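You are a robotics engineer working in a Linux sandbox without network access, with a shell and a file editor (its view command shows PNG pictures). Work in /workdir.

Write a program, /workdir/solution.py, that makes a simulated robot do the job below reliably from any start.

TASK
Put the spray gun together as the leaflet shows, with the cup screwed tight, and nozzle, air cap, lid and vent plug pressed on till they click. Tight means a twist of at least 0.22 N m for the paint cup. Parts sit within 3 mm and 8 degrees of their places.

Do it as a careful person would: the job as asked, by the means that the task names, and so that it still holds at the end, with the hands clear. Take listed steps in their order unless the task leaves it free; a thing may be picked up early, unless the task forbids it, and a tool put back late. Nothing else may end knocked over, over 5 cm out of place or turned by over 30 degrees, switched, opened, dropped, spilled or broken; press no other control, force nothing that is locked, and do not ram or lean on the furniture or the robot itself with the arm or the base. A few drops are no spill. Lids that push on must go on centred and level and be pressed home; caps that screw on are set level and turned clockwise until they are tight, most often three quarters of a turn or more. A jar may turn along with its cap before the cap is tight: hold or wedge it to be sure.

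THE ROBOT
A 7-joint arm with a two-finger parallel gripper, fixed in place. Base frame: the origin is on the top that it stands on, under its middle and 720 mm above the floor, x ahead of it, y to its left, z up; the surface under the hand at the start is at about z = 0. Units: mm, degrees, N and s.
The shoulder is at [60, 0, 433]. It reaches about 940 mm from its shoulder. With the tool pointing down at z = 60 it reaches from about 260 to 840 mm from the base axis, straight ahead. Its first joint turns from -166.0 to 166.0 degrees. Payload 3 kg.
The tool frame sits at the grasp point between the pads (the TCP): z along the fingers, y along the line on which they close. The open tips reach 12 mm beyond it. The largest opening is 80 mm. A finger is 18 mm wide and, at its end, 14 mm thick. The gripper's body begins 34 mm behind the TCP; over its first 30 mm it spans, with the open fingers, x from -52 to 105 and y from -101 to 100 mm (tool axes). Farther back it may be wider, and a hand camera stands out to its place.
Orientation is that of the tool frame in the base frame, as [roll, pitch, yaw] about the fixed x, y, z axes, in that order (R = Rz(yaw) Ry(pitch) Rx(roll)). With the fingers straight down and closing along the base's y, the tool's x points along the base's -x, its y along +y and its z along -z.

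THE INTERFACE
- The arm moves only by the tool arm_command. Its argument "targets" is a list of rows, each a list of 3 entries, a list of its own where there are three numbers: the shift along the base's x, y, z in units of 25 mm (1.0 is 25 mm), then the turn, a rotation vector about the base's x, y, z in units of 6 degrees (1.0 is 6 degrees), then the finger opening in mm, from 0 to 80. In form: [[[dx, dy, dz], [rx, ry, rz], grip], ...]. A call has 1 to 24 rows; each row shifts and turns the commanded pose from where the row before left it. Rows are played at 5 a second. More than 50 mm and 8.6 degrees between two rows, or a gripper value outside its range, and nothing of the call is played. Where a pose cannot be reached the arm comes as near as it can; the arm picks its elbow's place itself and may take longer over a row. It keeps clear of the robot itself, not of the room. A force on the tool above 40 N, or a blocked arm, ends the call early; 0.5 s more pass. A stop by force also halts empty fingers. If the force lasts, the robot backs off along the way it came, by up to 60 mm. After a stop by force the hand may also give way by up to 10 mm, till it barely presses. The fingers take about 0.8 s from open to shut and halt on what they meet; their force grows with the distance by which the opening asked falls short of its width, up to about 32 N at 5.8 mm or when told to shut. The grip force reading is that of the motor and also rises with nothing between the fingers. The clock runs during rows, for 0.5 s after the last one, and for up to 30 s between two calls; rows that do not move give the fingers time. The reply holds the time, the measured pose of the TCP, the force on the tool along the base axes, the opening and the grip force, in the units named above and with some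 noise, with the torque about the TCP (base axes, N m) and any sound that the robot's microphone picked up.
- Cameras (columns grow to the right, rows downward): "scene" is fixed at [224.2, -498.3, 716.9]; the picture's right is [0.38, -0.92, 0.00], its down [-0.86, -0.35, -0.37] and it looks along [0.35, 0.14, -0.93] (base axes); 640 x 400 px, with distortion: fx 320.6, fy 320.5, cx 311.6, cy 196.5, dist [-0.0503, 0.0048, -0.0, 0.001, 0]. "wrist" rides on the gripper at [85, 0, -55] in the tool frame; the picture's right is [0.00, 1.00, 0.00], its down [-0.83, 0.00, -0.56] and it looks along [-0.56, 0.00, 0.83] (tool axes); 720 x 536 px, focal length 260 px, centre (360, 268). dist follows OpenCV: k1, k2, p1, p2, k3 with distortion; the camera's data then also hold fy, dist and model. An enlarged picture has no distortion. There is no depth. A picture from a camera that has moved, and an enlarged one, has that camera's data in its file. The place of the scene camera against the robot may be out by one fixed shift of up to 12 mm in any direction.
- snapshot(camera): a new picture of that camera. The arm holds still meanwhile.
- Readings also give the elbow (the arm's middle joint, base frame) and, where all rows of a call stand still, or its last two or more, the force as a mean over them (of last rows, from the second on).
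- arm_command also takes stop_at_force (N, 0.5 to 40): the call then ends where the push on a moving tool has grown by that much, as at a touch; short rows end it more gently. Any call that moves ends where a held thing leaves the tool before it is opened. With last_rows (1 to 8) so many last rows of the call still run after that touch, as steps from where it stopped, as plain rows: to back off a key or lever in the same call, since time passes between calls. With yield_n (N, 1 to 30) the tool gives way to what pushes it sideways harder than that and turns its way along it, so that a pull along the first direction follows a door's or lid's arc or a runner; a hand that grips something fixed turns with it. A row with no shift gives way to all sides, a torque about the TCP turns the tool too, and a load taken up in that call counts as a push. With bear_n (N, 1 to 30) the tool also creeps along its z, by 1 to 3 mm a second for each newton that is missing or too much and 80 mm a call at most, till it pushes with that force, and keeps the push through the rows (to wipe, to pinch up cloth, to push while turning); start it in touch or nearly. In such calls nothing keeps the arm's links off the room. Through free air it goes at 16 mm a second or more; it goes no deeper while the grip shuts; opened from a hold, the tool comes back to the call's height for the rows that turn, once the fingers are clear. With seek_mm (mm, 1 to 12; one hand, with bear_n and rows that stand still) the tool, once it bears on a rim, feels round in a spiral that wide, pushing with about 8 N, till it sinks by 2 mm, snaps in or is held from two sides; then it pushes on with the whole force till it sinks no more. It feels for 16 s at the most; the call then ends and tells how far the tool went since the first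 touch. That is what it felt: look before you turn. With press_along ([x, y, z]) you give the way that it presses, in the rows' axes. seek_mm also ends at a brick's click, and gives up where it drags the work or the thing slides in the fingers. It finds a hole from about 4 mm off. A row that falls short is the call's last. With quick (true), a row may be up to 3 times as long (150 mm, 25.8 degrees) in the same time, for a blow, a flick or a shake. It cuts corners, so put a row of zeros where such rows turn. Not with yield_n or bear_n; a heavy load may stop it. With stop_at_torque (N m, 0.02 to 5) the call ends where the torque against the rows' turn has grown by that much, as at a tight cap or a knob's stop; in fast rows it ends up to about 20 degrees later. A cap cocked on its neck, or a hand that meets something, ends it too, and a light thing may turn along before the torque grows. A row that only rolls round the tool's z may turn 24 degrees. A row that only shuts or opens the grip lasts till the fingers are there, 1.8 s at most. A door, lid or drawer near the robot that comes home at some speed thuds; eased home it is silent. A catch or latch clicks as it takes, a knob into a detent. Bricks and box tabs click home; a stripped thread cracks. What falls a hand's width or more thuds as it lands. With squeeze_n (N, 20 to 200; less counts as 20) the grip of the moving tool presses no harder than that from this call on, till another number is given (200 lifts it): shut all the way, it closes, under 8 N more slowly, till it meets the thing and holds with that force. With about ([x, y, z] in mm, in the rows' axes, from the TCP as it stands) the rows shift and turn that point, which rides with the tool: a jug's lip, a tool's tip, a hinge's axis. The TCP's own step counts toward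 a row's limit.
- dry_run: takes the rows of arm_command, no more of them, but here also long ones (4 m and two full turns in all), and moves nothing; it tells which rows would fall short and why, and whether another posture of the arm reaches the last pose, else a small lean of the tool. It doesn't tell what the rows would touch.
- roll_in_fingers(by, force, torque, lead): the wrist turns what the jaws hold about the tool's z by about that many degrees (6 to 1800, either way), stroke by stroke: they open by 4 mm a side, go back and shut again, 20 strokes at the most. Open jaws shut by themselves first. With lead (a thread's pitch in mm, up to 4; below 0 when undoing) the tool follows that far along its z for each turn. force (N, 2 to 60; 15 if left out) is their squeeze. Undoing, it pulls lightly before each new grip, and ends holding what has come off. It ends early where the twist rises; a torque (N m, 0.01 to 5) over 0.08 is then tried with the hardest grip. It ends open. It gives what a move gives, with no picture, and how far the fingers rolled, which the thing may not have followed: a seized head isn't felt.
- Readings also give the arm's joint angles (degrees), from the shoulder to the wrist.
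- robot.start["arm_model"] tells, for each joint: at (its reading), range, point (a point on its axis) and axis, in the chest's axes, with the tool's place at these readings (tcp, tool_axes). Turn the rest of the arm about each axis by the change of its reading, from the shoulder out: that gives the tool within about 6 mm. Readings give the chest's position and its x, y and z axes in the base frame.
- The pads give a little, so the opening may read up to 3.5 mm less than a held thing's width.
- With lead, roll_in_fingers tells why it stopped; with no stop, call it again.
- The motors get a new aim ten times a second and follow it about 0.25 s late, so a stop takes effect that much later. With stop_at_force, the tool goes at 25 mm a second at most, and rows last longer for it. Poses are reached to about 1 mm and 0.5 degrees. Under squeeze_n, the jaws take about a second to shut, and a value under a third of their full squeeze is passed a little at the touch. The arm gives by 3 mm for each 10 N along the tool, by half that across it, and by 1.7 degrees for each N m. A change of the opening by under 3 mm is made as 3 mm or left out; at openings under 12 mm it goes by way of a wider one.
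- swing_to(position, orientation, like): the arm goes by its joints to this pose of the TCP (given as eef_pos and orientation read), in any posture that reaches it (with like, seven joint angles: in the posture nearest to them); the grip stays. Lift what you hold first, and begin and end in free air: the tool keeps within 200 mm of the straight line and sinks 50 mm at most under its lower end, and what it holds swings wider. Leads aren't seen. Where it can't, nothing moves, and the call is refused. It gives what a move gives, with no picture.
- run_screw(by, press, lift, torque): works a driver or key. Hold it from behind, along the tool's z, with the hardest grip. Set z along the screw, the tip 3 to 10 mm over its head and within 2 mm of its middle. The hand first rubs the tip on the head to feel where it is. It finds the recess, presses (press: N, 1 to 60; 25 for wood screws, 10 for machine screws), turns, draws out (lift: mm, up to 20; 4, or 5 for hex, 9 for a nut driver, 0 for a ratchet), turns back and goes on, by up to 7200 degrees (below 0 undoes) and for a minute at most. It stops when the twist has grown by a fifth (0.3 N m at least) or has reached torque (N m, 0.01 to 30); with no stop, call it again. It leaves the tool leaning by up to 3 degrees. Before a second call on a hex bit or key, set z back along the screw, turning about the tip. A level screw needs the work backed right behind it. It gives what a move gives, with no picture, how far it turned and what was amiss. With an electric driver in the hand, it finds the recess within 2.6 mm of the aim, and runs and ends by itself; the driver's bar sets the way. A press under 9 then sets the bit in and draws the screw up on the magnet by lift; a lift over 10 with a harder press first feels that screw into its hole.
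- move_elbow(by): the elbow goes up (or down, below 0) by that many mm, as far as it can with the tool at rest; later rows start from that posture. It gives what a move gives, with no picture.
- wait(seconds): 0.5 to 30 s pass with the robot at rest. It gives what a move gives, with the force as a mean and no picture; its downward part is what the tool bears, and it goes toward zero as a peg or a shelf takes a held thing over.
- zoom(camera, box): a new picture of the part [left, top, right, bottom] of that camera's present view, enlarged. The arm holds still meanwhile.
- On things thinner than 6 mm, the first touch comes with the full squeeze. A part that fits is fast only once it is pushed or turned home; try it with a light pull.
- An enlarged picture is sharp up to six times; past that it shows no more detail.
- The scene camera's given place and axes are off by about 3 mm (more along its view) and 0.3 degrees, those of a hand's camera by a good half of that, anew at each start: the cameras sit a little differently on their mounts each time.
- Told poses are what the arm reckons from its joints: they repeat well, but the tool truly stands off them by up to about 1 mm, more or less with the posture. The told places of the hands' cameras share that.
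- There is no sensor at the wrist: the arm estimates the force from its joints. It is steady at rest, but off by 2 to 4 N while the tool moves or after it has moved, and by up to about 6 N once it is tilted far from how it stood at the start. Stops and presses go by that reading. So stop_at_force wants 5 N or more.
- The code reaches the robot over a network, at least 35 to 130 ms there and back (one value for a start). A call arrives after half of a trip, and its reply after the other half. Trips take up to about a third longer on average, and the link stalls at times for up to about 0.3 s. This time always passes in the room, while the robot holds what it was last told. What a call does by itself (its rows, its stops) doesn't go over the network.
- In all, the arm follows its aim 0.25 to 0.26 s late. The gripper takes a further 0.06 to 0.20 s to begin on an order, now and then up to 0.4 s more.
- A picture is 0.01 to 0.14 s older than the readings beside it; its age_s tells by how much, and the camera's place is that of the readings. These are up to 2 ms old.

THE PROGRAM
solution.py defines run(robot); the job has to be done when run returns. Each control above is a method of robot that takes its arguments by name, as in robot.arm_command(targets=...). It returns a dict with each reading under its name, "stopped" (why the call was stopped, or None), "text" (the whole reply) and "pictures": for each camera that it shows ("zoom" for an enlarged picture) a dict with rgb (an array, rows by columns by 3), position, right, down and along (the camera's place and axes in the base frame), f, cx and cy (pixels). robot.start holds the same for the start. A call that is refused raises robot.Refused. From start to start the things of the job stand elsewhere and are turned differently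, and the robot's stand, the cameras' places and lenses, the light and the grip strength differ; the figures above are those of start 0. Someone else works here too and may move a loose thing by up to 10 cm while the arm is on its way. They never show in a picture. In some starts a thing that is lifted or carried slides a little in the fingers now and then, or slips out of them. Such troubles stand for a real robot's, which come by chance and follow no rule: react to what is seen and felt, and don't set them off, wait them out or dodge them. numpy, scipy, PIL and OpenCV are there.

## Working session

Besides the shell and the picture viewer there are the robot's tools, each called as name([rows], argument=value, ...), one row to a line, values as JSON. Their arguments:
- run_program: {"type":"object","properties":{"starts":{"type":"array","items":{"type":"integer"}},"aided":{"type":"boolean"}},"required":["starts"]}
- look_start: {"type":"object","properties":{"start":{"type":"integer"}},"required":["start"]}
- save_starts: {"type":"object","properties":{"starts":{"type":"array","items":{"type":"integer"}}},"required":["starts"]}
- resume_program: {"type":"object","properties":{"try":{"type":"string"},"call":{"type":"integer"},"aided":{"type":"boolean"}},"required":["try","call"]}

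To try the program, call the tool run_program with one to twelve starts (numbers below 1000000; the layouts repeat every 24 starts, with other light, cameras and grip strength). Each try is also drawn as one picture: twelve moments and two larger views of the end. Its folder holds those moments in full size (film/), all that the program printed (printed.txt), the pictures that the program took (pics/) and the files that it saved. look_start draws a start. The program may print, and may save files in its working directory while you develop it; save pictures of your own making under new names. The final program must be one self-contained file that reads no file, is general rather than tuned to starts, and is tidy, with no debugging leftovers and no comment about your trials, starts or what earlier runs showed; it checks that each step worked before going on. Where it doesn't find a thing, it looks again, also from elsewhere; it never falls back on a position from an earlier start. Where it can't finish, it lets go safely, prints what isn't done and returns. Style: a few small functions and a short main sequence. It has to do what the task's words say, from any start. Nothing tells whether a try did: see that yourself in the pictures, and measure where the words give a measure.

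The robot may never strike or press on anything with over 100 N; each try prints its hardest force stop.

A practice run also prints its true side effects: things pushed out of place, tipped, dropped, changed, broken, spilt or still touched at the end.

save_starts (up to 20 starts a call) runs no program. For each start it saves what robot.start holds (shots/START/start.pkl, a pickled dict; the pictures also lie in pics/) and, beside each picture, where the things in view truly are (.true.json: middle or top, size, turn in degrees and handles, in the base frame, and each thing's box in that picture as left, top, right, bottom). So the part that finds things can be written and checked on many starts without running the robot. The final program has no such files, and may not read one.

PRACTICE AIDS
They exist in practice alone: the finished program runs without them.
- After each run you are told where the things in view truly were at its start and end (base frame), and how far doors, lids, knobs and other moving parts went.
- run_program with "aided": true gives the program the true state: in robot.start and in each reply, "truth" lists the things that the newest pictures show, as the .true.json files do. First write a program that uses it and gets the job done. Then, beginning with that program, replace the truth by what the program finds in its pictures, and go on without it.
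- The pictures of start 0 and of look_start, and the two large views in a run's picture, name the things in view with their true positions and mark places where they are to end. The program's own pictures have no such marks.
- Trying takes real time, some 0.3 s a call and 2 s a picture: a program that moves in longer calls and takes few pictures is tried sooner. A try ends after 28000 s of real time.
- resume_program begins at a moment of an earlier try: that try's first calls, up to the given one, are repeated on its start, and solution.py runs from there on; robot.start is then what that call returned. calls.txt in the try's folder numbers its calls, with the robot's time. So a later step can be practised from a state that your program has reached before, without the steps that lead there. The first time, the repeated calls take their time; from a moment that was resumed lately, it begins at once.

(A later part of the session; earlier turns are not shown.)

```bash
cd /workdir; cat src/35_picture.py src/36_shapes.py src/37_models.py src/38_bench.py
```

```text
# ---------------------------------------------------------------- pictures

TABLE_COLOUR = np.array([192.0, 176.0, 136.0])


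def hand_blocks(tool, opening):
    """The parts of the hand that its camera sees."""
    blocks = [box(tool, (-22, -105, -100), (22, 105, -33))]
    for side in (BASE, spin(Z, 180)):
        finger = tool @ side @ shift((0, opening / 2, 0))
        blocks += [box(finger, (-9.4, -0.3, -7.6), (9.4, 15.5, 12.4)),
                   box(finger @ shift((0, 9, -7)) @ spin(X, 25), (-11.5, -1, -40), (11.5, 11, 4))]
    return blocks


class Picture:
    """A picture without distortion, and the camera that took it."""

    def __init__(self, shot):
        self.rgb, self.f, self.centre = np.ascontiguousarray(shot["rgb"]), shot["f"], np.array([shot["cx"], shot["cy"]])
        self.pose = frame(shot["position"], shot["along"], np.array(shot["right"]))
        self.tool, self.opening, self.table_colour = None, 0.0, TABLE_COLOUR
        if "dist" in shot:
            lens = np.array([[self.f, 0, shot["cx"]], [0, self.f, shot["cy"]], [0, 0, 1]])
            self.rgb = cv2.undistort(self.rgb, lens, np.array(shot["dist"], float))

    @property
    def eye(self):
        return self.pose[:3, 3]

    def project(self, points):
        seen = local(self.pose, points)
        return self.f * seen[..., :2] / np.maximum(seen[..., 2:], 1.0) + self.centre

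    def rays(self, pixels):
        flat = (np.asarray(pixels, float) - self.centre) / self.f
        return unit(np.concatenate([flat, np.ones_like(flat[..., :1])], -1) @ self.pose[:3, :3].T)

    def at_height(self, pixels, z):
        rays = self.rays(pixels)
        return self.eye + rays * (z - self.eye[2]) / np.minimum(rays[..., 2:], -1e-3)

    @cached_property
    def smooth(self):
        return cv2.GaussianBlur(16 * np.sqrt(self.rgb.astype(np.float32) + 4), (0, 0), 1.0)

    def likeness(self, shades, shrink=1.0):
        """How well each pixel obeys the rules of one of the shades, from -1 to 1."""
        small = cv2.resize(cv2.GaussianBlur(self.rgb, (0, 0), 0.7), None, fx=1 / shrink, fy=1 / shrink, interpolation=cv2.INTER_AREA)
        red, green, blue = np.moveaxis(np.log((small + 8.0) / (self.table_colour + 8.0)), 2, 0)
        tones = np.dstack([red - green, blue - green, green, np.ones_like(green)])
        return np.max([(tones @ np.transpose(rules)).min(2) for rules in shades], 0).clip(-1, 1).astype(np.float32)

    def hidden(self, points, covers=()):
        """Which points lie behind the robot's own hand or behind one of the blocks."""
        return shadowed(self.eye, points, list(covers) + ([] if self.tool is None else hand_blocks(self.tool, self.opening)))

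    def shows(self, points, covers=()):
        return self.holds(self.project(points), 12) & ~self.hidden(points, covers)

    def holds(self, pixels, border=2):
        return ((pixels > border) & (pixels < np.array(self.rgb.shape[1::-1]) - 1 - border)).all(-1)


# ---------------------------------------------------------------- shapes, and fitting them to pictures

class Lathe:
    """A solid of revolution about the z axis of its pose, given by the (radius, height) corners of its outline."""

    CELL = 0.1

    def __init__(self, outline, pose=BASE):
        self.outline, self.pose = np.array(outline, float), pose
        self.low = self.outline[:, 1].min() - 1
        corners = (self.outline - [0, self.low]) / self.CELL
        self.section = np.zeros(corners.max(0).astype(int)[::-1] + 10, np.uint8)
        cv2.fillPoly(self.section, [corners.round().astype(np.int32)], 1)
        self.section = cv2.erode(self.section, np.ones((5, 5), np.uint8)) > 0

    def at(self, pose):
        other = copy(self)
        other.pose = pose @ self.pose
        return other

    def contains(self, points):
        p = local(self.pose, points)
        rows = np.clip((p[..., 2] - self.low) / self.CELL, 0, self.section.shape[0] - 1).astype(int)
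        columns = np.minimum(np.hypot(p[..., 0], p[..., 1]) / self.CELL, self.section.shape[1] - 1).astype(int)
        return self.section[rows, columns]

    def surface(self, spacing):
        """Points all over it."""
        rings = np.vstack([np.linspace(a, b, int(norm(b - a) / spacing) + 2) for a, b in zip(self.outline, self.outline[1:])])
        angles = [np.linspace(0, 2 * np.pi, int(2 * np.pi * radius / spacing) + 2) for radius, _ in rings]
        return carry(self.pose, np.vstack([np.column_stack([radius * np.cos(a), radius * np.sin(a), 0 * a + height])
                                           for (radius, height), a in zip(rings, angles)]))

    def edges(self, eye):
        """Points on the circles at the corners and on the limbs seen from the eye, and their tangents."""
        x, y, z = local(self.pose, eye)
        points, tangents = [], []
        for radius, height in self.outline[self.outline[:, 0] > 0]:
            angles = np.linspace(0, 2 * np.pi, 12 + 4 * int(radius / 1.3), endpoint=False)
            points.append(np.column_stack([radius * np.cos(angles), radius * np.sin(angles), 0 * angles + height]))
            tangents.append(np.column_stack([-np.sin(angles), np.cos(angles), 0 * angles]))
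        for (r0, h0), (r1, h1) in zip(self.outline, self.outline[1:]):
            cosine = (r0 + (r1 - r0) * (z - h0) / (h1 - h0)) / np.hypot(x, y) if h1 - h0 > 1.7 else 1
            if abs(cosine) < 1:
                for angle in np.arctan2(y, x) + np.array([-1, 1]) * np.arccos(cosine):
                    ends = np.array([[r * np.cos(angle), r * np.sin(angle), h] for r, h in ((r0, h0), (r1, h1))])
                    points.append(np.linspace(*ends, int((h1 - h0) / 1.3) + 2)[1:-1])
                    tangents.append(np.tile(unit(ends[1] - ends[0]), (len(points[-1]), 1)))
        return carry(self.pose, np.vstack(points)), np.vstack(tangents) @ self.pose[:3, :3].T


class Shape:
    """A rigid thing: lathes and straight edges that can be seen, and blocks and screens (lathes) that only hide them."""

    def __init__(self, lathes=(), lines=(), blocks=(), screens=()):
        self.lathes, self.lines, self.blocks, self.screens = lathes, np.array(lines, float), blocks, screens
        self.middle = carry(lathes[0].pose, Z * lathes[0].outline[:, 1].mean()) if lathes else self.lines.mean((0, 1))

    def contains(self, points):
        inside = np.zeros(points.shape[:-1], bool)
        for lathe in (*self.lathes, *self.screens):
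            inside |= lathe.contains(points)
        for block in self.blocks:
            inside |= block_distance(block, points.reshape(-1, 3)).reshape(inside.shape) < 0
        return inside

    def in_sight(self, points, eye):
        """Which points of its surface the eye can see."""
        sight = points[:, None] + unit(eye - points)[:, None] * np.cumsum(np.linspace(0.3, 3.0, 60))[:, None]
        return ~self.contains(sight).any(1)

    def edges(self, eye):
        """The points and tangents of the edges that the eye can see."""
        found = [lathe.edges(eye) for lathe in self.lathes]
        found += [(np.linspace(a, b, 10), np.tile(unit(b - a), (10, 1))) for a, b in self.lines]
        points, tangents = (np.vstack(column) for column in zip(*found))
        seen = self.in_sight(points, eye)
        return points[seen], tangents[seen]


def edge_evidence(picture, shape, pose, reach, covers):
    """Look across each visible edge of the shape for steps in colour, up to reach mm away.

    Gives how each edge point moves across its edge with the pose, and the offsets (mm) and strengths of the steps.
    """
    points, tangents = shape.edges(local(pose, picture.eye))
    points, tangents = carry(pose, points), tangents @ pose[:3, :3].T
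    pixels = picture.project(points)
    run = picture.project(points + 0.1 * tangents) - pixels
    scale = picture.f / norm(points - picture.eye)
    keep = picture.holds(pixels, 4) & (norm(run) > 0.03 * scale) & ~picture.hidden(points, covers)
    points, pixels, run, scale = points[keep], pixels[keep], unit(run[keep]), scale[keep]
    if not len(points):
        return np.zeros((0, 6)), np.zeros((0, 3)), np.zeros((0, 3)), scale
    across = run[:, ::-1] * [1, -1]
    half = int(reach * scale.mean()) + 4
    spots = (pixels[:, None, None] + np.arange(-half, half + 1)[:, None, None] * across[:, None, None]
             + np.linspace(-1, 1, 5)[:, None] * np.clip(0.4 * scale, 1, 3)[:, None, None, None] * run[:, None, None])
    spots = spots.reshape(len(points), -1, 2).astype(np.float32)
    colours = cv2.remap(picture.smooth, spots, None, cv2.INTER_LINEAR, borderMode=cv2.BORDER_REPLICATE)
    colours = colours.reshape(len(points), -1, 5, 3).mean(2)
    steps = norm(colours[:, 2:] - colours[:, :-2])
    before, here, after = steps[:, :-2], steps[:, 1:-1], steps[:, 2:]
    peaks = np.where((here > before) & (here >= after), here, 0)
    offsets = np.arange(2 - half, half - 1) + 0.5 * (after - before) / np.maximum(2 * here - before - after, 1e-6)
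    best = np.argsort(-peaks, axis=1)[:, :3]
    offsets, peaks = np.take_along_axis(offsets, best, 1), np.take_along_axis(peaks, best, 1)
    slopes = np.column_stack([((picture.project(points + 0.1 * axis) - pixels) * across).sum(1) for axis in (X, Y, Z)])
    slopes /= 0.1 * scale[:, None]
    slopes = np.hstack([slopes, np.radians(np.cross(points - pose[:3, 3], slopes))])
    return slopes, offsets / scale[:, None], peaks ** 2 / (peaks ** 2 + 8.0 ** 2), scale


def fit(shape, guess, pictures, slack, reach=3.0, covers=(), size_doubt=0.03, axes=BASE):
    """The pose near the guess at which the shape's edges lie on those in the pictures, and the share that do.

    slack is how far the guess may be off: along the x, y, z of axes in mm, then about them in degrees. In each
    picture the shape may seem larger or smaller by size_doubt, so that its size says little about its distance.
    """
    sights = np.array([carry(guess, shape.middle) - picture.eye for picture in pictures]) * size_doubt
    prior = block_diag(*(axes[:3, :3] / np.square(part) @ axes[:3, :3].T for part in (slack[:3], slack[3:])), np.eye(len(pictures)))
    pose, sizes, share = guess, np.zeros(len(pictures)), 0.0
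    for width in reach * np.array([1, 0.6, 0.35, 0.2, 0.1]):
        evidence = [edge_evidence(picture, shape, shift(size * sight) @ pose, max(1.5 * width, 0.8), covers)
                    for picture, size, sight in zip(pictures, sizes, sights)]
        slopes, offsets, strengths, scales = (np.concatenate(column) for column in zip(*evidence))
        if len(slopes) < 12:
            return pose, 0.0
        own_picture = np.repeat(np.eye(len(pictures)), [len(found[0]) for found in evidence], axis=0)
        slopes = np.hstack([slopes, own_picture * (slopes[:, :3] @ sights.T)])
        sigma = np.maximum(0.5 * width, np.hypot(0.12, 0.6 / scales))[:, None]
        gone, step = np.concatenate([*difference(guess, pose), sizes]), np.zeros(len(prior))
        for _ in range(5):
            votes = strengths * np.exp(-0.5 * ((offsets - (slopes @ step)[:, None]) / sigma) ** 2)
            weights = votes / (votes.sum(1, keepdims=True) + 0.15) / sigma ** 2 / 10
            step = np.linalg.solve(slopes.T * weights.sum(1) @ slopes + prior,
                                   slopes.T @ (weights * offsets).sum(1) - prior @ gone)
        pose, sizes = moved(pose, step[:3], step[3:6]), sizes + step[6:]
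        misses = (offsets - (slopes @ step)[:, None]) / np.hypot(0.25, 0.8 / scales)[:, None]
        share = (strengths * np.exp(-0.5 * misses ** 2)).max(1).mean()
    return pose, share


# ---------------------------------------------------------------- the gun and the finger pads

# The gun's frame: origin on the table under the inlet, x along the barrel to the nose, z up.
BARREL = frame((0, 0, 125), X, Y)
GUN = Shape(
    [Lathe([(0, -97.5), (6.9, -97.5), (7.9, -96.5), (7.9, -77.5), (10.8, -77.5), (11.8, -76.5), (11.8, 30.7),
            (17.3, 30.7), (17.3, 37.5), (13.45, 37.5), (13.45, 44.9), (12.45, 45.9), (6.3, 45.9), (5.25, 44.9),
            (5.25, 37.8), (0, 37.8)], BARREL),
     Lathe([(0, 125), (13.75, 125), (13.75, 146.3), (9.4, 146.3), (9.4, 158.6), (7.9, 160.1), (6.1, 160.1),
            (6.1, 140), (0, 140)])],
    blocks=[rod(BASE, (23.5, 0, 125), (29.5, 0, 125), 21.5), rod(BASE, (-47, 0, 125), (-47, -26, 125), 7.5),
            box(BASE, (-92, -3.5, 150), (-58, 3.5, 162)), box(BASE, (-68, -3.5, 135), (-58, 3.5, 162)),
            box(BASE, (-72, -11, 60), (-42, 11, 118))])

# The edges of one dark finger pad that the hand camera sees, with y from the pad's face.
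PAD_EDGES = np.array([[(8.77, 1.2, 9.3), (8.77, 7.5, 9.3)], [(8.77, 1, -5.64), (8.77, 7.5, -5.64)],
                      [(-8.77, 0.7, -5.64), (-8.77, 7, -5.64)], [(8.77, 9.29, 8), (8.77, 9.29, -4)],
                      [(7, 8.17, -5.64), (-6, 8.17, -5.64)], [(-8.77, -0.05, -4.5), (-8.77, -0.05, 0)]])


def mount_from_pads(picture):
    """The true place of the camera on the tool, from a picture of the two pads, and how well they fit."""
    pad = PAD_EDGES + [0, picture.opening / 2, 0]
    tool, picture.tool = picture.tool, None
    seen, share = fit(Shape(lines=np.vstack([pad, pad * [1, -1, 1]])), tool, [picture], (3, 3, 3, 0.17, 0.17, 0.17), 7, size_doubt=0)
    picture.tool = tool
    return inverse(seen) @ picture.pose, share


# ---------------------------------------------------------------- the bench round the gun

def gun_blocks(gun):
    blocks = [rod(gun @ BARREL, (0, 0, start), (0, 0, end), radius) for start, end, radius in
              ((-98, 30, 12), (23.5, 30, 21.5), (30, 37.5, 17.4), (37.5, 46, 13.5))]
    return blocks + [
        rod(gun, (0, 0, 125), (0, 0, 146.3), 14), rod(gun, (0, 0, 146), (0, 0, 160), 9.5),
        rod(gun, (-47, 0, 125), (-47, -26, 125), 8), box(gun, (-94, -4, 135), (-57, 4, 163)),
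        box(gun @ shift((-56, 0, 120)) @ spin(Y, 14), (-14, -11, -92), (14, 11, 0)),
        box(gun, (-38, -5, 50), (-17, 5, 115)), box(gun, (-96, -19, 0), (-60, 16, 34))]


def fixture_blocks(gun):
    """The gun's foot plate, the jig with its peg and the tray with its rails."""
    blocks = [box(gun, (-123, -40, 0), (37, 40, 5)), box(gun, (-350, -80, 0), (-190, 40, 18)),
              rod(gun, (-270, -55, 18), (-270, -55, 26), 12.5), rod(gun, (-270, -55, 26), (-270, -55, 35), 8),
              box(gun, (175, -55, 0), (325, 15, 18))]
    blocks += [rod(gun, (x, y, 5), (x, y, 9), 6) for x in (-111, 26) for y in (-30, 30)]
    return blocks + [box(gun, (200, -31, 18), (230, -9, 21)), box(gun, (270, -35, 18), (310, -5, 21))]


class Bench:
    """The gun and the fixed things round it."""

    def __init__(self, room, gun):
        self.gun = gun = frame(gun[:3, 3] * [1, 1, 0], Z, gun[:3, 0])
        self.fixtures = fixture_blocks(gun)
        room.things.update(gun=gun_blocks(gun), fixtures=self.fixtures, wall=[box(gun, (-2000, 435, 0), (2000, 900, 2000))])

    def on_table(self, points):
        p = local(self.gun, points)
        return (np.abs(p[..., 0] - 10) < 670) & (p[..., 1] > -395) & (p[..., 1] < 430)

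    def height_under(self, point):
        """The height of the table, or of the fixture on it, at a point."""
        tops = [block.pose[2, 3] + block.half[2] for block in self.fixtures
                if block_distance(block, [(point[0], point[1], block.pose[2, 3])])[0] < 0]
        return max(tops, default=0.0) + 0.5


def leaflet_blocks(foot):
    return [box(foot @ spin(X, -27), (-216, -5, -5), (216, 25, 303)), box(foot, (-216, 120, 0), (216, 205, 255)),
            box(foot, (-216, 60, 0), (216, 130, 125))]
```

```bash
cd /workdir; cat src/45_finding.py src/50_planning.py; cat dev/hooks.py
```

```text
# ---------------------------------------------------------------- finding things in pictures

# The shades of each thing. A shade obeys rules that weigh (redness, blueness, lightness, 1) against the table.
COLOURS = {
    "gun": [[(-3, 3, 0, -2.2), (0, 6, 0, -2.2)]],
    "leaflet": [[(0, 16, -2.5, -1.2), (0, 0, 4, 3.6)]],
    "nozzle": [[(0, -8, 1.8, -3.0), (-16, -8, 0, -0.2), (7, 1.8, 0, 1.0)]],
    "air cap": [[(4, 2, 0, -3.2)]],
    "strainer": [[(0, -6, 0, -2.4), (-9, -3, 0, -0.6), (6, 0, 0, 1.2)]],
    "seal": [[(-8, 0, 0, -1.6), (3.3, -10, 0, 0.6)]],
    "cup": [[(0, 18, -3.5, -1.3), (0, 0, 3, 2.7), (6, 0, 0, 2.0)]],
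    "sieve": [[(10, 5, 0, -1.6), (-4, 0, 0, 6.0)], [(0, -12, 3.5, -2.8), (12, 2.5, 0, -0.8)]],
    "lid": [[(0, 9, -2, -1.6), (0, 0, -4, -2.2), (5, 0, 0, 1.7), (-5, 0, 0, 2.2)]],
    "vent plug": [[(-8, 0, 0, -2.0), (-3.3, 10, 0, -0.4), (0, -8, 0, 3.6)]]}
Sighting = namedtuple("Sighting", "score pose share", defaults=[0.0])


def coloured(picture, part, shape, pose):
    """The share of a part's visible surface that has its colour in the picture."""
    points = shape.lathes[0].surface(part.radius / 6)
    points = carry(pose, points[shape.in_sight(points, local(pose, picture.eye))])
    columns, rows = picture.project(points[picture.shows(points)]).astype(int).T
    return (picture.likeness(COLOURS[part.name])[rows, columns] > 0).sum() / max(len(rows), 1)


def match_outline(likeness, pixels):
    """Slide the area that the pixels fill over a likeness map; gives the best agreement and the shift to it."""
    rim, slide = 3, 12
    corner = pixels.min(0).round().astype(int) - rim
    spots = pixels.round().astype(int) - corner
    inside = np.zeros(spots.max(0)[::-1] + rim + 1, np.uint8)
    inside[spots[:, 1], spots[:, 0]] = 1
    inside = cv2.morphologyEx(inside, cv2.MORPH_CLOSE, np.ones((2, 2), np.uint8), anchor=(0, 0))
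    around = cv2.dilate(inside, np.ones((2 * rim - 1, 2 * rim - 1), np.uint8)) - inside
    template = (0.55 * inside / inside.sum() - 0.45 * around / around.sum()).astype(np.float32)
    move = np.array([[1, 0, slide - corner[0]], [0, 1, slide - corner[1]]], float)
    window = cv2.warpAffine(likeness, move, np.array(inside.shape[::-1]) + 2 * slide)
    _, best, _, where = cv2.minMaxLoc(cv2.matchTemplate(window, template, cv2.TM_CCORR))
    return best, np.array(where) - slide


def colour_matches(picture, name, cloud, size, poses, height_at, free, shrink):
    """Lay a thing in the given poses over the patches of its colour; for each patch, its best sightings.

    cloud is its coloured surface, size its rough radius; height_at gives the height of what it would rest on.
    """
    likeness = picture.likeness(COLOURS[name], shrink)
    likeness *= cv2.resize(free.astype(np.float32), likeness.shape[::-1], interpolation=cv2.INTER_AREA)
    patches = cv2.GaussianBlur(np.maximum(likeness, 0), (0, 0), 6)
    rows, columns = np.nonzero((patches == cv2.dilate(patches, np.ones((15, 15)))) & (patches > 0.07))
    found = []
    for k in np.argsort(-patches[rows, columns])[:7]:
        patch, matches = (np.array([columns[k], rows[k]]) + 0.5) * shrink - 0.5, []
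        for pose in poses:
            points = carry(pose, cloud)
            middle = points.mean(0)
            offset = picture.at_height(patch, height_at(patch, middle[2]) + middle[2]) - middle
            if not 3 < picture.f * size / norm(offset + middle - picture.eye) / shrink < 40:
                break
            score, slid = match_outline(likeness, (picture.project(points + offset) + 0.5) / shrink - 0.5)
            pixel = patch + slid * shrink
            offset = picture.at_height(pixel, height_at(pixel, middle[2]) + middle[2]) - middle
            matches.append(Sighting(score, shift(offset) @ pose))
        found.append(sorted(matches, key=lambda match: -match.score))
    return sorted((matches for matches in found if matches), key=lambda matches: -matches[0].score)


def pixel_grid(picture, step=4):
    columns, rows = np.meshgrid(*(np.arange(step / 2, size, step) for size in picture.rgb.shape[1::-1]))
    return np.dstack([columns, rows])


def gun_sightings(picture):
    """The places and headings at which the gun may stand in a picture, the likeliest first."""
    handle = carry(shift((-56, 0, 120)) @ spin(Y, 14), grid(np.arange(-13, 14, 2), (-10, 0, 10), np.arange(-90, 0, 2)))
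    cloud = np.vstack([lathe.surface(2.0) for lathe in GUN.lathes] + [handle])
    cloud = cloud[(cloud[:, 0] > -78) & (cloud[:, 0] < 38) & (cloud[:, 2] < 147)]
    pixels = pixel_grid(picture)
    free = picture.rays(pixels)[..., 2] < -0.25
    shrink = max(1.0, picture.f / norm(picture.at_height(np.array(picture.rgb.shape[1::-1]) / 2, 110) - picture.eye) / 0.5)
    poses = [spin(Z, angle) for angle in range(0, 360, 10)]
    return colour_matches(picture, "gun", cloud, 30, poses, lambda pixel, height: 0.0, free, shrink)


def alike(one, other):
    return (abs(one[2, 2] - other[2, 2]) < 0.01 and angle_between(one[:3, 0], other[:3, 0]) < 40)


def confirmed(matches, shape, picture, slack, reach, covers=()):
    """The sighting that does best when its colour match is joined by a fit of its edges."""
    tried = []
    for match in matches:
        if match.score > matches[0].score - 0.15 and len(tried) < 9 and not any(alike(match.pose, other.pose) for other in tried):
            tried.append(match)
    fitted = [(match.score, *fit(shape, match.pose, [picture], slack, reach, covers)) for match in tried]
    return max((Sighting((score + 2 * share) / 3, pose, share) for score, pose, share in fitted), key=lambda seen: seen.score)


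def with_horns(picture, pose):
    """The pose of the air cap, rolled about its axis to where the picture shows its horns; None if it doesn't."""
    def agreement(roll):
        _, offsets, strengths, scales = edge_evidence(picture, HORNS, pose @ spin(Z, roll), 1.0, ())
        near = np.exp(-0.5 * (offsets / np.hypot(0.35, 0.6 / scales)[:, None]) ** 2)
        return (strengths * near).max(1).sum() / max(len(scales), 80)

    rough = max(range(-90, 90, 5), key=agreement)
    roll = max(range(rough - 4, rough + 5), key=agreement)
    return pose @ spin(Z, roll) if agreement(roll) > 0.4 else None


def part_sightings(picture, part, bench, covers):
    """The poses in which a part may lie on the bench in a picture, the likeliest first."""
    pixels = pixel_grid(picture)
    points = picture.at_height(pixels, 35.0).reshape(-1, 3)
    free = (bench.on_table(points) & ~picture.hidden(points, covers)).reshape(pixels.shape[:2])
    if not free.any():
        return []
    size = 0.75 * np.hypot(part.radius, part.length / 2)
    shrink = max(1.0, picture.f * size / np.median(norm(points[free.ravel()] - picture.eye)) / 11)
    cloud = part.shape.lathes[0].surface(size / 16)
    cloud = cloud[cloud[:, 2] < 22.1] if part is CAP else cloud
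    poses = [spin(Z, angle) @ part.lying(tilt) for tilt in part.tilts for angle in range(0, 360 if tilt % 180 else 1, 15)]

    def height_at(pixel, middle):
        return next(z for z in (26, 18, 5, 0) if bench.height_under(picture.at_height(pixel, z + middle)) >= z)

    found = colour_matches(picture, part.name, cloud, size, poses, height_at, free, shrink)
    found = [confirmed(matches, part.shape, picture, (3, 3, 0.5, 2, 2, 8), 0.3 * size, covers)
             for matches in found[:3] if matches[0].score > 0.3]
    return sorted(found, key=lambda seen: -seen.score)


LEAFLET_SLOPE = spin(X, -27)


def find_leaflet(picture, gun):
    """The pose of the middle of the leaflet's foot, from its white edges against the table, and how well they match."""
    pixels = pixel_grid(picture)
    free = ~picture.hidden(picture.at_height(pixels, 0.0).reshape(-1, 3)).reshape(pixels.shape[:2])
    likeness = picture.likeness(COLOURS["leaflet"]) * cv2.resize(free.astype(np.float32), picture.rgb.shape[1::-1])
    edge = np.vstack([grid(np.linspace(-200, 200, 24), [0], [4]), grid([-210, 210], [0], np.linspace(15, 150, 8))])
    inward = np.where(edge[:, 2:] < 5, Z, -np.sign(edge[:, :1]) * X)
    points = carry(LEAFLET_SLOPE, np.array([edge + 6 * inward, edge - 7 * inward]))
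    spots = grid(np.arange(-200, 201, 6), np.arange(60, 330, 4), [0])
    best = Sighting(-1.0, gun)
    for angle in range(-24, 25, 2):
        placed = carry(gun, spots[:, None, None] + carry(spin(Z, angle), points))
        pixels = picture.project(placed).reshape(len(spots), -1, 2).astype(np.float32)
        inside, outside = np.split(cv2.remap(likeness, pixels, None, cv2.INTER_LINEAR), 2, axis=1)
        scores = (inside - outside).mean(1) / 2
        if scores.max() > best.score:
            best = Sighting(scores.max(), gun @ shift(spots[scores.argmax()]) @ spin(Z, angle))
    return best


# ---------------------------------------------------------------- choosing how to take and set a part

BACK_OFF = 42.0
LIFT = 14.0
STAND_OFF = 35.0

# The poses in which a part may be let go, the direction from which it comes, and from how far it is guided.
Goal = namedtuple("Goal", "poses out depth is_seat")
Plan = namedtuple("Plan", "cost tool opening posture held")


def tilt_cost(pose):
    return (angle_between(pose[..., :3, 2], -Z) / 75) ** 2


def backed(tool, distance):
    return tool @ shift((0, 0, -distance))


def hovering(tool):
    return shift(LIFT * Z) @ backed(tool, BACK_OFF)


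def least_gaps(room, ways, part, opening, width):
    """For each way (ways, poses, 4, 4), the least clearance of the fingers and of the hand's body along it."""
    fingers = np.vstack([hand_balls(opening)[len(HAND_BALLS):], hand_balls(width)[len(HAND_BALLS):]])
    return [room.tool_gap(ways.reshape(-1, 4, 4), balls, [part.name]).reshape(len(ways), -1).min(1)
            for balls in (fingers, HAND_BALLS)]


def seat_goal(part, seat):
    poses = [seat @ upright(part.seat.proud) @ spin(Z, roll) for roll in part.rolls]
    return Goal(np.array(poses), seat[:3, 2], part.seat.clear, True)


def table_goal(room, bench, part, tilt, near):
    """The goal of letting a part go at this tilt on an open spot of the table, near a point."""
    spots = carry(bench.gun, grid(np.arange(-420, 421, 20), np.arange(-280, 121, 20), [0]))
    space = gap_to(room.blocks(["table", part.name]), (spots + 30 * Z)[:, None], np.zeros(1), far=150.0)
    space -= np.maximum(0, np.abs(norm((spots - SHOULDER)[:, :2]) - 490) - 110) + norm(spots - near) / 10
    spot = spots[np.argmax(space)]
    poses = [shift(spot + Z) @ spin(Z, yaw) @ part.lying(tilt) @ spin(Z, roll) for yaw in range(0, 360, 30) for roll in (0, 180)]
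    return Goal(np.array(poses), Z, 0.0, False)


def ways_to_set(room, part, goal, held, least=0.2):
    """Options (cost, poses) for bringing a held part to its goal and taking the hand away."""
    tools = goal.poses @ inverse(held)
    out = [shift(goal.out * distance) @ tools for distance in np.linspace(goal.depth + STAND_OFF, 0, 5)]
    back = [backed(tools, distance) for distance in (12, 28, BACK_OFF)]
    fingers, body = least_gaps(room, np.stack(out + back, 1), part, part.width + 8, part.width)
    costs = tilt_cost(tools) + np.maximum(0, 1 - fingers / 2) + 2 * np.maximum(0, 1 - body / 10)
    return [(costs[k], [out[0][k], out[2][k], tools[k], back[-1][k]])
            for k in np.flatnonzero((fingers > least) & (body > least + 2))]


def ways_to_take(room, part, pose, gripped, grasps, for_seat):
    """Of grasps that differ only by a shift, those that are free, as (cost, tool pose, opening).

    The part lies at pose, and the closing fingers bring it to the pose gripped.
    """
    helds = np.array([grasp.held for grasp in grasps])
    tools, skin = gripped @ inverse(helds), carry(pose, part.skin)
    tips = grid([-9, 9], [-part.width / 2 - 17, part.width / 2 + 17], [-7, 12], [1]).T
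    good = (tools @ tips)[:, 2].min(1) > skin[:, 2].min() + 0.6
    if for_seat:
        good &= (inverse(helds) @ tips)[:, 2].min(1) > part.band[0] - part.seat.proud
    picked = []
    for k in np.flatnonzero(good):
        if len(picked) < 14 and (norm(helds[picked, :3, 3] - helds[k, :3, 3]) > max(2, part.length / 12)).all():
            picked.append(k)
    picked = [k for k, gap in zip(picked, room.tool_gap(tools[picked], HAND_BALLS, [part.name])) if gap > 2]
    if not picked:
        return []
    tools, costs = tools[picked], np.array([grasps[k].cost for k in picked])
    between = local(tools[0], skin)
    width = max(part.width, 2 * np.abs(between[(np.abs(between[:, 0]) < 12) & (between[:, 2] < 13), 1]).max(initial=0))
    ways = np.stack([backed(tools, distance) for distance in (0, 5, 10, 16, 24, 33)] + [shift(LIFT * Z) @ tools, hovering(tools)], 1)
    hand = hand_balls(width + 1.5)
    centres = np.einsum("nwij,kj->nwki", ways[:, :6, :3, :3], hand[:, :3]) + ways[:, :6, None, :3, 3]
    own = gap_to(part.blocks(pose), centres.reshape(len(tools), -1, 3), np.tile(hand[:, 3], 6), far=1.0)
    carried = np.array([room.tool_gap(way[-2:], part.balls(helds[k]), [part.name]).min() for k, way in zip(picked, ways)])
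    found = []
    for opening, extra in ((min(80.0, width + 12), 0.0), (width + 5, 1.0)):
        fingers, body = least_gaps(room, ways, part, opening, part.width)
        beside = least_gaps(room, shift(3 * Z) @ ways[:, :4], part, opening, part.width)[0]
        total = (costs + extra + np.maximum(0, 1 - fingers / 1.5) + 3 * np.maximum(0, 1 - beside / 3.5)
                 + 3 * np.maximum(0, 1 - body / 12))
        free = (fingers > 0.5) & (body > 2) & (own > 0.5) & (carried > 0) & (width < 75)
        found += [(total[k], tools[k], opening) for k in np.flatnonzero(free)]
    return sorted(found, key=lambda way: way[0])


def within_reach(tool):
    wrist = local(tool, SHOULDER) + WRIST_TO_TCP[2] * Z
    return np.hypot(norm(wrist[:2]) + WRIST_TO_TCP[0], wrist[2]) < norm(UPPER_ARM) + norm(FOREARM) + 12


def attitudes(part, pose, loose):
    """(cost, lean, gripped pose) for each way of setting the hand over a part, the likeliest first.

    With loose, the fingers may also come down askew or off centre, and turn or push the part as they shut.
    """
    standing = abs(pose[2, 2]) > 0.99
    level = pose if standing else frame(pose[:3, 3], pose[:3, 2], np.cross(Z, pose[:3, 2]))
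    poses = [(0.0, level @ spin(Z, roll)) for roll in range(0, 360, 10 if standing else 5)]
    if loose:
        middle = carry(pose, Z * sum(part.band[:2]) / 2)
        askew = [(abs(skew) / 20, shift(middle) @ spin(Z, skew) @ shift(-middle) @ level @ spin(Z, roll))
                 for skew in range(-90, 91, 15) for roll in (0, 180)]
        poses += [(cost + abs(offset) / 6, turned @ shift(offset * X))
                  for cost, turned in (poses if standing else askew) for offset in (0, -15, 15, -28, 28) if cost or offset]
    found = []
    for lean, grasps in part.grasps.items():
        release = inverse(grasps[0].held)
        for cost, gripped in poses:
            tool = gripped @ release
            if tool[2, 2] < -0.2 and abs(tool[2, 1]) < 0.7 and within_reach(tool):
                found.append((cost + abs(lean - part.lean) / 40 + tilt_cost(tool) + 3 * abs(tool[2, 1]), lean, gripped))
    return sorted(found, key=lambda attitude: attitude[0])


def plan_taking(arm, part, pose, goal, loose=False):
    """The best ways to take a part so that it can also be brought to the goal."""
    plans, setting, failures, enough = [], {}, Counter(), np.inf
    for base, lean, gripped in attitudes(part, pose, loose):
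        if base > enough:
            break
        if failures[lean] > (40 if part is CAP else 8) or part is CAP and goal.is_seat and lean > 15:
            continue
        for cost, tool, opening in ways_to_take(arm.room, part, pose, gripped, part.grasps[lean], goal.is_seat)[:3]:
            held = inverse(tool) @ (pose if part is CAP and goal.is_seat else gripped)
            key = tuple(np.round(held[:3] * [10, 10, 10, 0.3]).ravel())
            if key not in setting:
                set_down = arm.choose(ways_to_set(arm.room, part, goal, held), hand_balls(part.width), effort=3)
                setting[key] = set_down[0][0] if set_down else np.inf
            if np.isinf(setting[key]):
                failures[lean] += 1
                continue
            for total, _, posture in arm.choose([(base + cost, [hovering(tool), backed(tool, 20), tool])], hand_balls(80)):
                plans.append(Plan(total + setting[key], tool, opening, posture, held))
                enough = min(enough, total - min(cost, 3.5) - 0.2 + (setting[key] if part is CAP else 0))
            break
    return sorted(plans, key=lambda plan: plan.cost)




# ================= dev hooks (not in the final program)
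import pickle,time,functools,sys
np.set_printoptions(precision=2,suppress=True,linewidth=200)
FULL={'nozzle':'fluid nozzle','air cap':'air cap','strainer':'paint strainer','seal':'cup seal','cup':'paint cup','sieve':'cup sieve','lid':'cup lid','vent plug':'vent plug'}
_S=dict(n=0,job=None,calls=0,fits=[],depth=0,truth={},clock=0,log=None)
_print=print
def log(*a):
    if _S['log'] is None: _S['log']=open('log.txt','w')
    _print('%4d %5.0f'%(_S['calls'],_S['clock']),' '*_S['depth'],*a,file=_S['log'],flush=True)
def print(*a,**k): log('>>>',*a); _print(*a,**k) if not str(a[0]).endswith('is on.') else None
def dif(a,b): return np.concatenate(difference(a,b))
def keep(name,p,**kw):
    d={k:v for k,v in p.__dict__.items() if k!='smooth'}; d['rgb']=cv2.imencode('.png',d['rgb'])[1]; d.update(kw); pickle.dump(d,open(name+'.pkl','wb'))
def show(name,p,items):
    im=(255*(p.rgb/255.)**0.8).astype(np.uint8).copy()
    for k,(shape,pose) in enumerate(items):
        P,T=shape.edges(local(pose,p.eye)); P=carry(pose,P); ok=~p.hidden(P)
        for (x,y) in p.project(P[ok]):
            if abs(x)<5000 and abs(y)<5000: cv2.circle(im,(int(x*16),int(y*16)),20,[(255,0,255),(0,255,0),(0,255,255)][k%3],-1,cv2.LINE_AA,4)
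    _S['n']+=1; n='v%03d_%s'%(_S['n'],name.replace(' ','')); cv2.imwrite(n+'.jpg',im[:,:,::-1])
    j=_S['job']; keep(n,p,items=[pose for _,pose in items],gun=j.bench.gun if j.bench else None,mounted={q.name:v for q,v in j.mounted.items()},loose={q.name:v for q,v in j.loose.items()},leaflet=j.room.things.get('leaflet') and [tuple(b) for b in j.room.things['leaflet']]); return n
_SKIP=('stops so far','mean force',"joints allow a turn about the tool's z of",'clock','eef_pos','orientation','ft_force','wrist_torque','gripper_width','grasp_force','joint angles','elbow','chest position','chest axes','truth')
def _call(self,control,_f=Arm.call,**kw):
    try: r=_f(self,control,**kw)
    except Trouble as e:
        log('REFUSED',np.degrees(self.posture),self.pose[:3,3],{k:np.array(v) for k,v in kw.items() if k!='targets'}); raise
    finally: _S['calls']+=1
    if control=='swing_to': log('   swing',np.array(kw['like']).round(),'got',(np.degrees(self.posture)-kw['like']).round())
    _S['clock']=r.get('clock',_S['clock'])
    for t in r.get('truth',[]) or []: _S['truth'][t['name']]=t
    extra=[l[:160] for l in r.get('text','').splitlines() if l.split(':')[0] not in _SKIP and not l.startswith('stopped')] if control not in('zoom','snapshot') else []
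    opts={k:v for k,v in kw.items() if k not in('targets','press_along','position','like','orientation','box','camera')}
    if control!='arm_command' and control not in('zoom','snapshot','swing_to') or extra or r.get('stopped') or 'bear_n' in kw:
        j=_S['job']; G=j.bench.gun if j and j.bench else BASE
        log('  .',control,opts,'at',local(G,self.pose[:3,3]),'F',self.force@G[:3,:3],'w',self.width,r.get('stopped') or '',extra)
    return r
Arm.call=_call
def _pic(self,points=None,_f=Arm.picture):
    _S['pic']=p=_f(self,points); return p
Arm.picture=_pic
def _init(self,robot,_f=Job.__init__): _f(self,robot); _S['job']=self
Job.__init__=_init
def _fit(shape,guess,*a,_f=fit,**k):
    r=_f(shape,guess,*a,**k); _S['fits'].append((shape,guess,*r)); return r
fit=_fit
def coloured(*a,_f=coloured):
    _S['col']=r=_f(*a); return r
def wrap(name,after=None):
    f=globals()[name]
    def g(*a,**k):
        t=time.process_time(); n=len(_S['fits']); j=_S['job']; held=j.arm.held; loose=dict(j.loose)
        if after is None: log(name,*[x.name for x in a if isinstance(x,Part)])
        _S['depth']+=1
        try: r=f(*a,**k)
        finally: _S['depth']-=1
        if after: log(name,*after(r,a,_S['fits'][n:],dict(held=held,loose=loose)),'%.1fs'%(time.process_time()-t))
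        return r
    globals()[name]=g
def _tr(part,pose):
    t=_S['truth'].get(FULL[part.name]); return ('err',part.middle(pose)-t['centre']) if t else ()
def _best(F): return max(F,key=lambda f:f[3])
def _gl(p): return local(_S['job'].bench.gun,p)
def _plans(r,a,F,o):
    pl=r[0][0]; return a[1].name,'MOVE' if r[1] else 'direct','c%.1f lean %.0f tilt %.0f open %.0f'%(pl.cost,np.degrees(np.arctan2(-pl.held[0,2],-pl.held[2,2])),angle_between(pl.tool[:3,2],-Z),pl.opening-a[1].width),'held',pl.held[:3,3],'at',_gl(a[1].middle(a[0].loose[a[1]])).round()
for n in 'take close_on lay_down put_on screw_tight get_clear survey'.split(): wrap(n)
wrap('calibrate_camera',lambda r,a,F,o:(['%.2f'%f[3] for f in F],dif(a[0].told_mount,a[0].mount)))
wrap('find_gun',lambda r,a,F,o:(r[:3,3],sorted(['%.2f'%f[3] for f in F])[::-1][:5],show('gun',_S['pic'],[(GUN,r)])))
wrap('measure_gun',lambda r,a,F,o:(dif(*F[-1][1:3]),'%.2f'%F[-1][3]))
wrap('find_leaflet',lambda r,a,F,o:('%.2f'%r.score,_gl(r.pose[:3,3]),a[0].table_colour,show('leaflet',a[0],[])))
wrap('part_sightings',lambda r,a,F,o:(a[1].name,[('%.2f/%.2f'%(s.score,s.share),_gl(a[1].middle(s.pose)).round().tolist(),round(float(angle_between(s.pose[:3,2],Z)))) for s in r]))
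wrap('identify',lambda r,a,F,o:(show('survey',a[1],[(p.shape,a[0].loose[p]) for p in a[2] if p in a[0].loose]),[p.name for p in a[2] if p not in a[0].loose]))
wrap('best_sighting',lambda r,a,F,o:(show('close'+a[1].name,a[2],[(a[1].shape,r.pose)]),))
wrap('choose_taking',_plans)
wrap('look_before_taking',lambda r,a,F,o:(dif(o['loose'][a[1]],a[0].loose[a[1]]),'%.2f'%_best(F)[3],*_tr(a[1],a[0].loose[a[1]]),show('pre'+a[1].name,_S['pic'],[(a[1].shape,a[0].loose[a[1]])])))
wrap('look_in_hand',lambda r,a,F,o:(r,dif(o['held'],a[0].arm.held),'%.2f'%F[0][3],'%.2f'%_best(F)[3] if len(F)>1 else '','w',a[0].arm.width,*_tr(a[0].arm.part,a[0].arm.pose@a[0].arm.held),show('hand'+a[0].arm.part.name,_S['pic'],[(a[0].arm.part.shape,_best(F)[2])])))
wrap('look_at_seat',lambda r,a,F,o:(_gl(F[-1][2][:3,3]),'%.2f'%F[-1][3],show('seat'+a[1].name,r[1],[(F[-1][0],F[-1][2])]) if a[0].arm.part else ''))
wrap('look_on_gun',lambda r,a,F,o:(r if r is None else r[:3,3],'%.2f'%_best(F[1:])[3],'col %.2f'%_S['col'],'HELD' if a[0].arm.part else '','tilt %.1f'%angle_between(_best(F[1:])[2][:3,2],a[0].seat(a[1])[:3,2]),_gl(_S['truth'][FULL[a[1].name]]['centre'])-carry(a[1].seat.pose,Z*a[1].length/2) if _S['truth'] else '',show('on'+a[1].name,_S['pic'],[(_best(F[1:])[0],_best(F[1:])[2]),(F[0][0],F[0][2])])))
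def _trace(self,poses,_f=Arm.trace,**k):
    if len(poses)>3 and self.part and not k and sys._getframe(1).f_code.co_name=='carry_to_best':
        e=self.room.postures_along([self.pose]+poses,self.balls(),self.posture[None])[1]; r=_f(self,poses,**k)
        log('carry',len(poses),'top %.0f'%max(p[2,3] for p in poses),np.degrees(self.posture).round(),'off',np.degrees(self.posture-e[0]).round() if len(e) else None); return r
    return _f(self,poses,**k)
Arm.trace=_trace
def _gtb(self,o,_f=Arm.go_to_best):
    if self.part: log('SWING with part')
    return _f(self,o)
Arm.go_to_best=_gtb
wrap('with_horns',lambda r,a,F,o:(None if r is None else ('by %.0f'%norm(difference(a[1],r)[1]),'level %.1f'%np.degrees(np.arcsin(r[2,0]))),))
wrap('feel_in',lambda r,a,F,o:(r,))
wrap('press_home',lambda r,a,F,o:(r,a[0].arm.heard))
```

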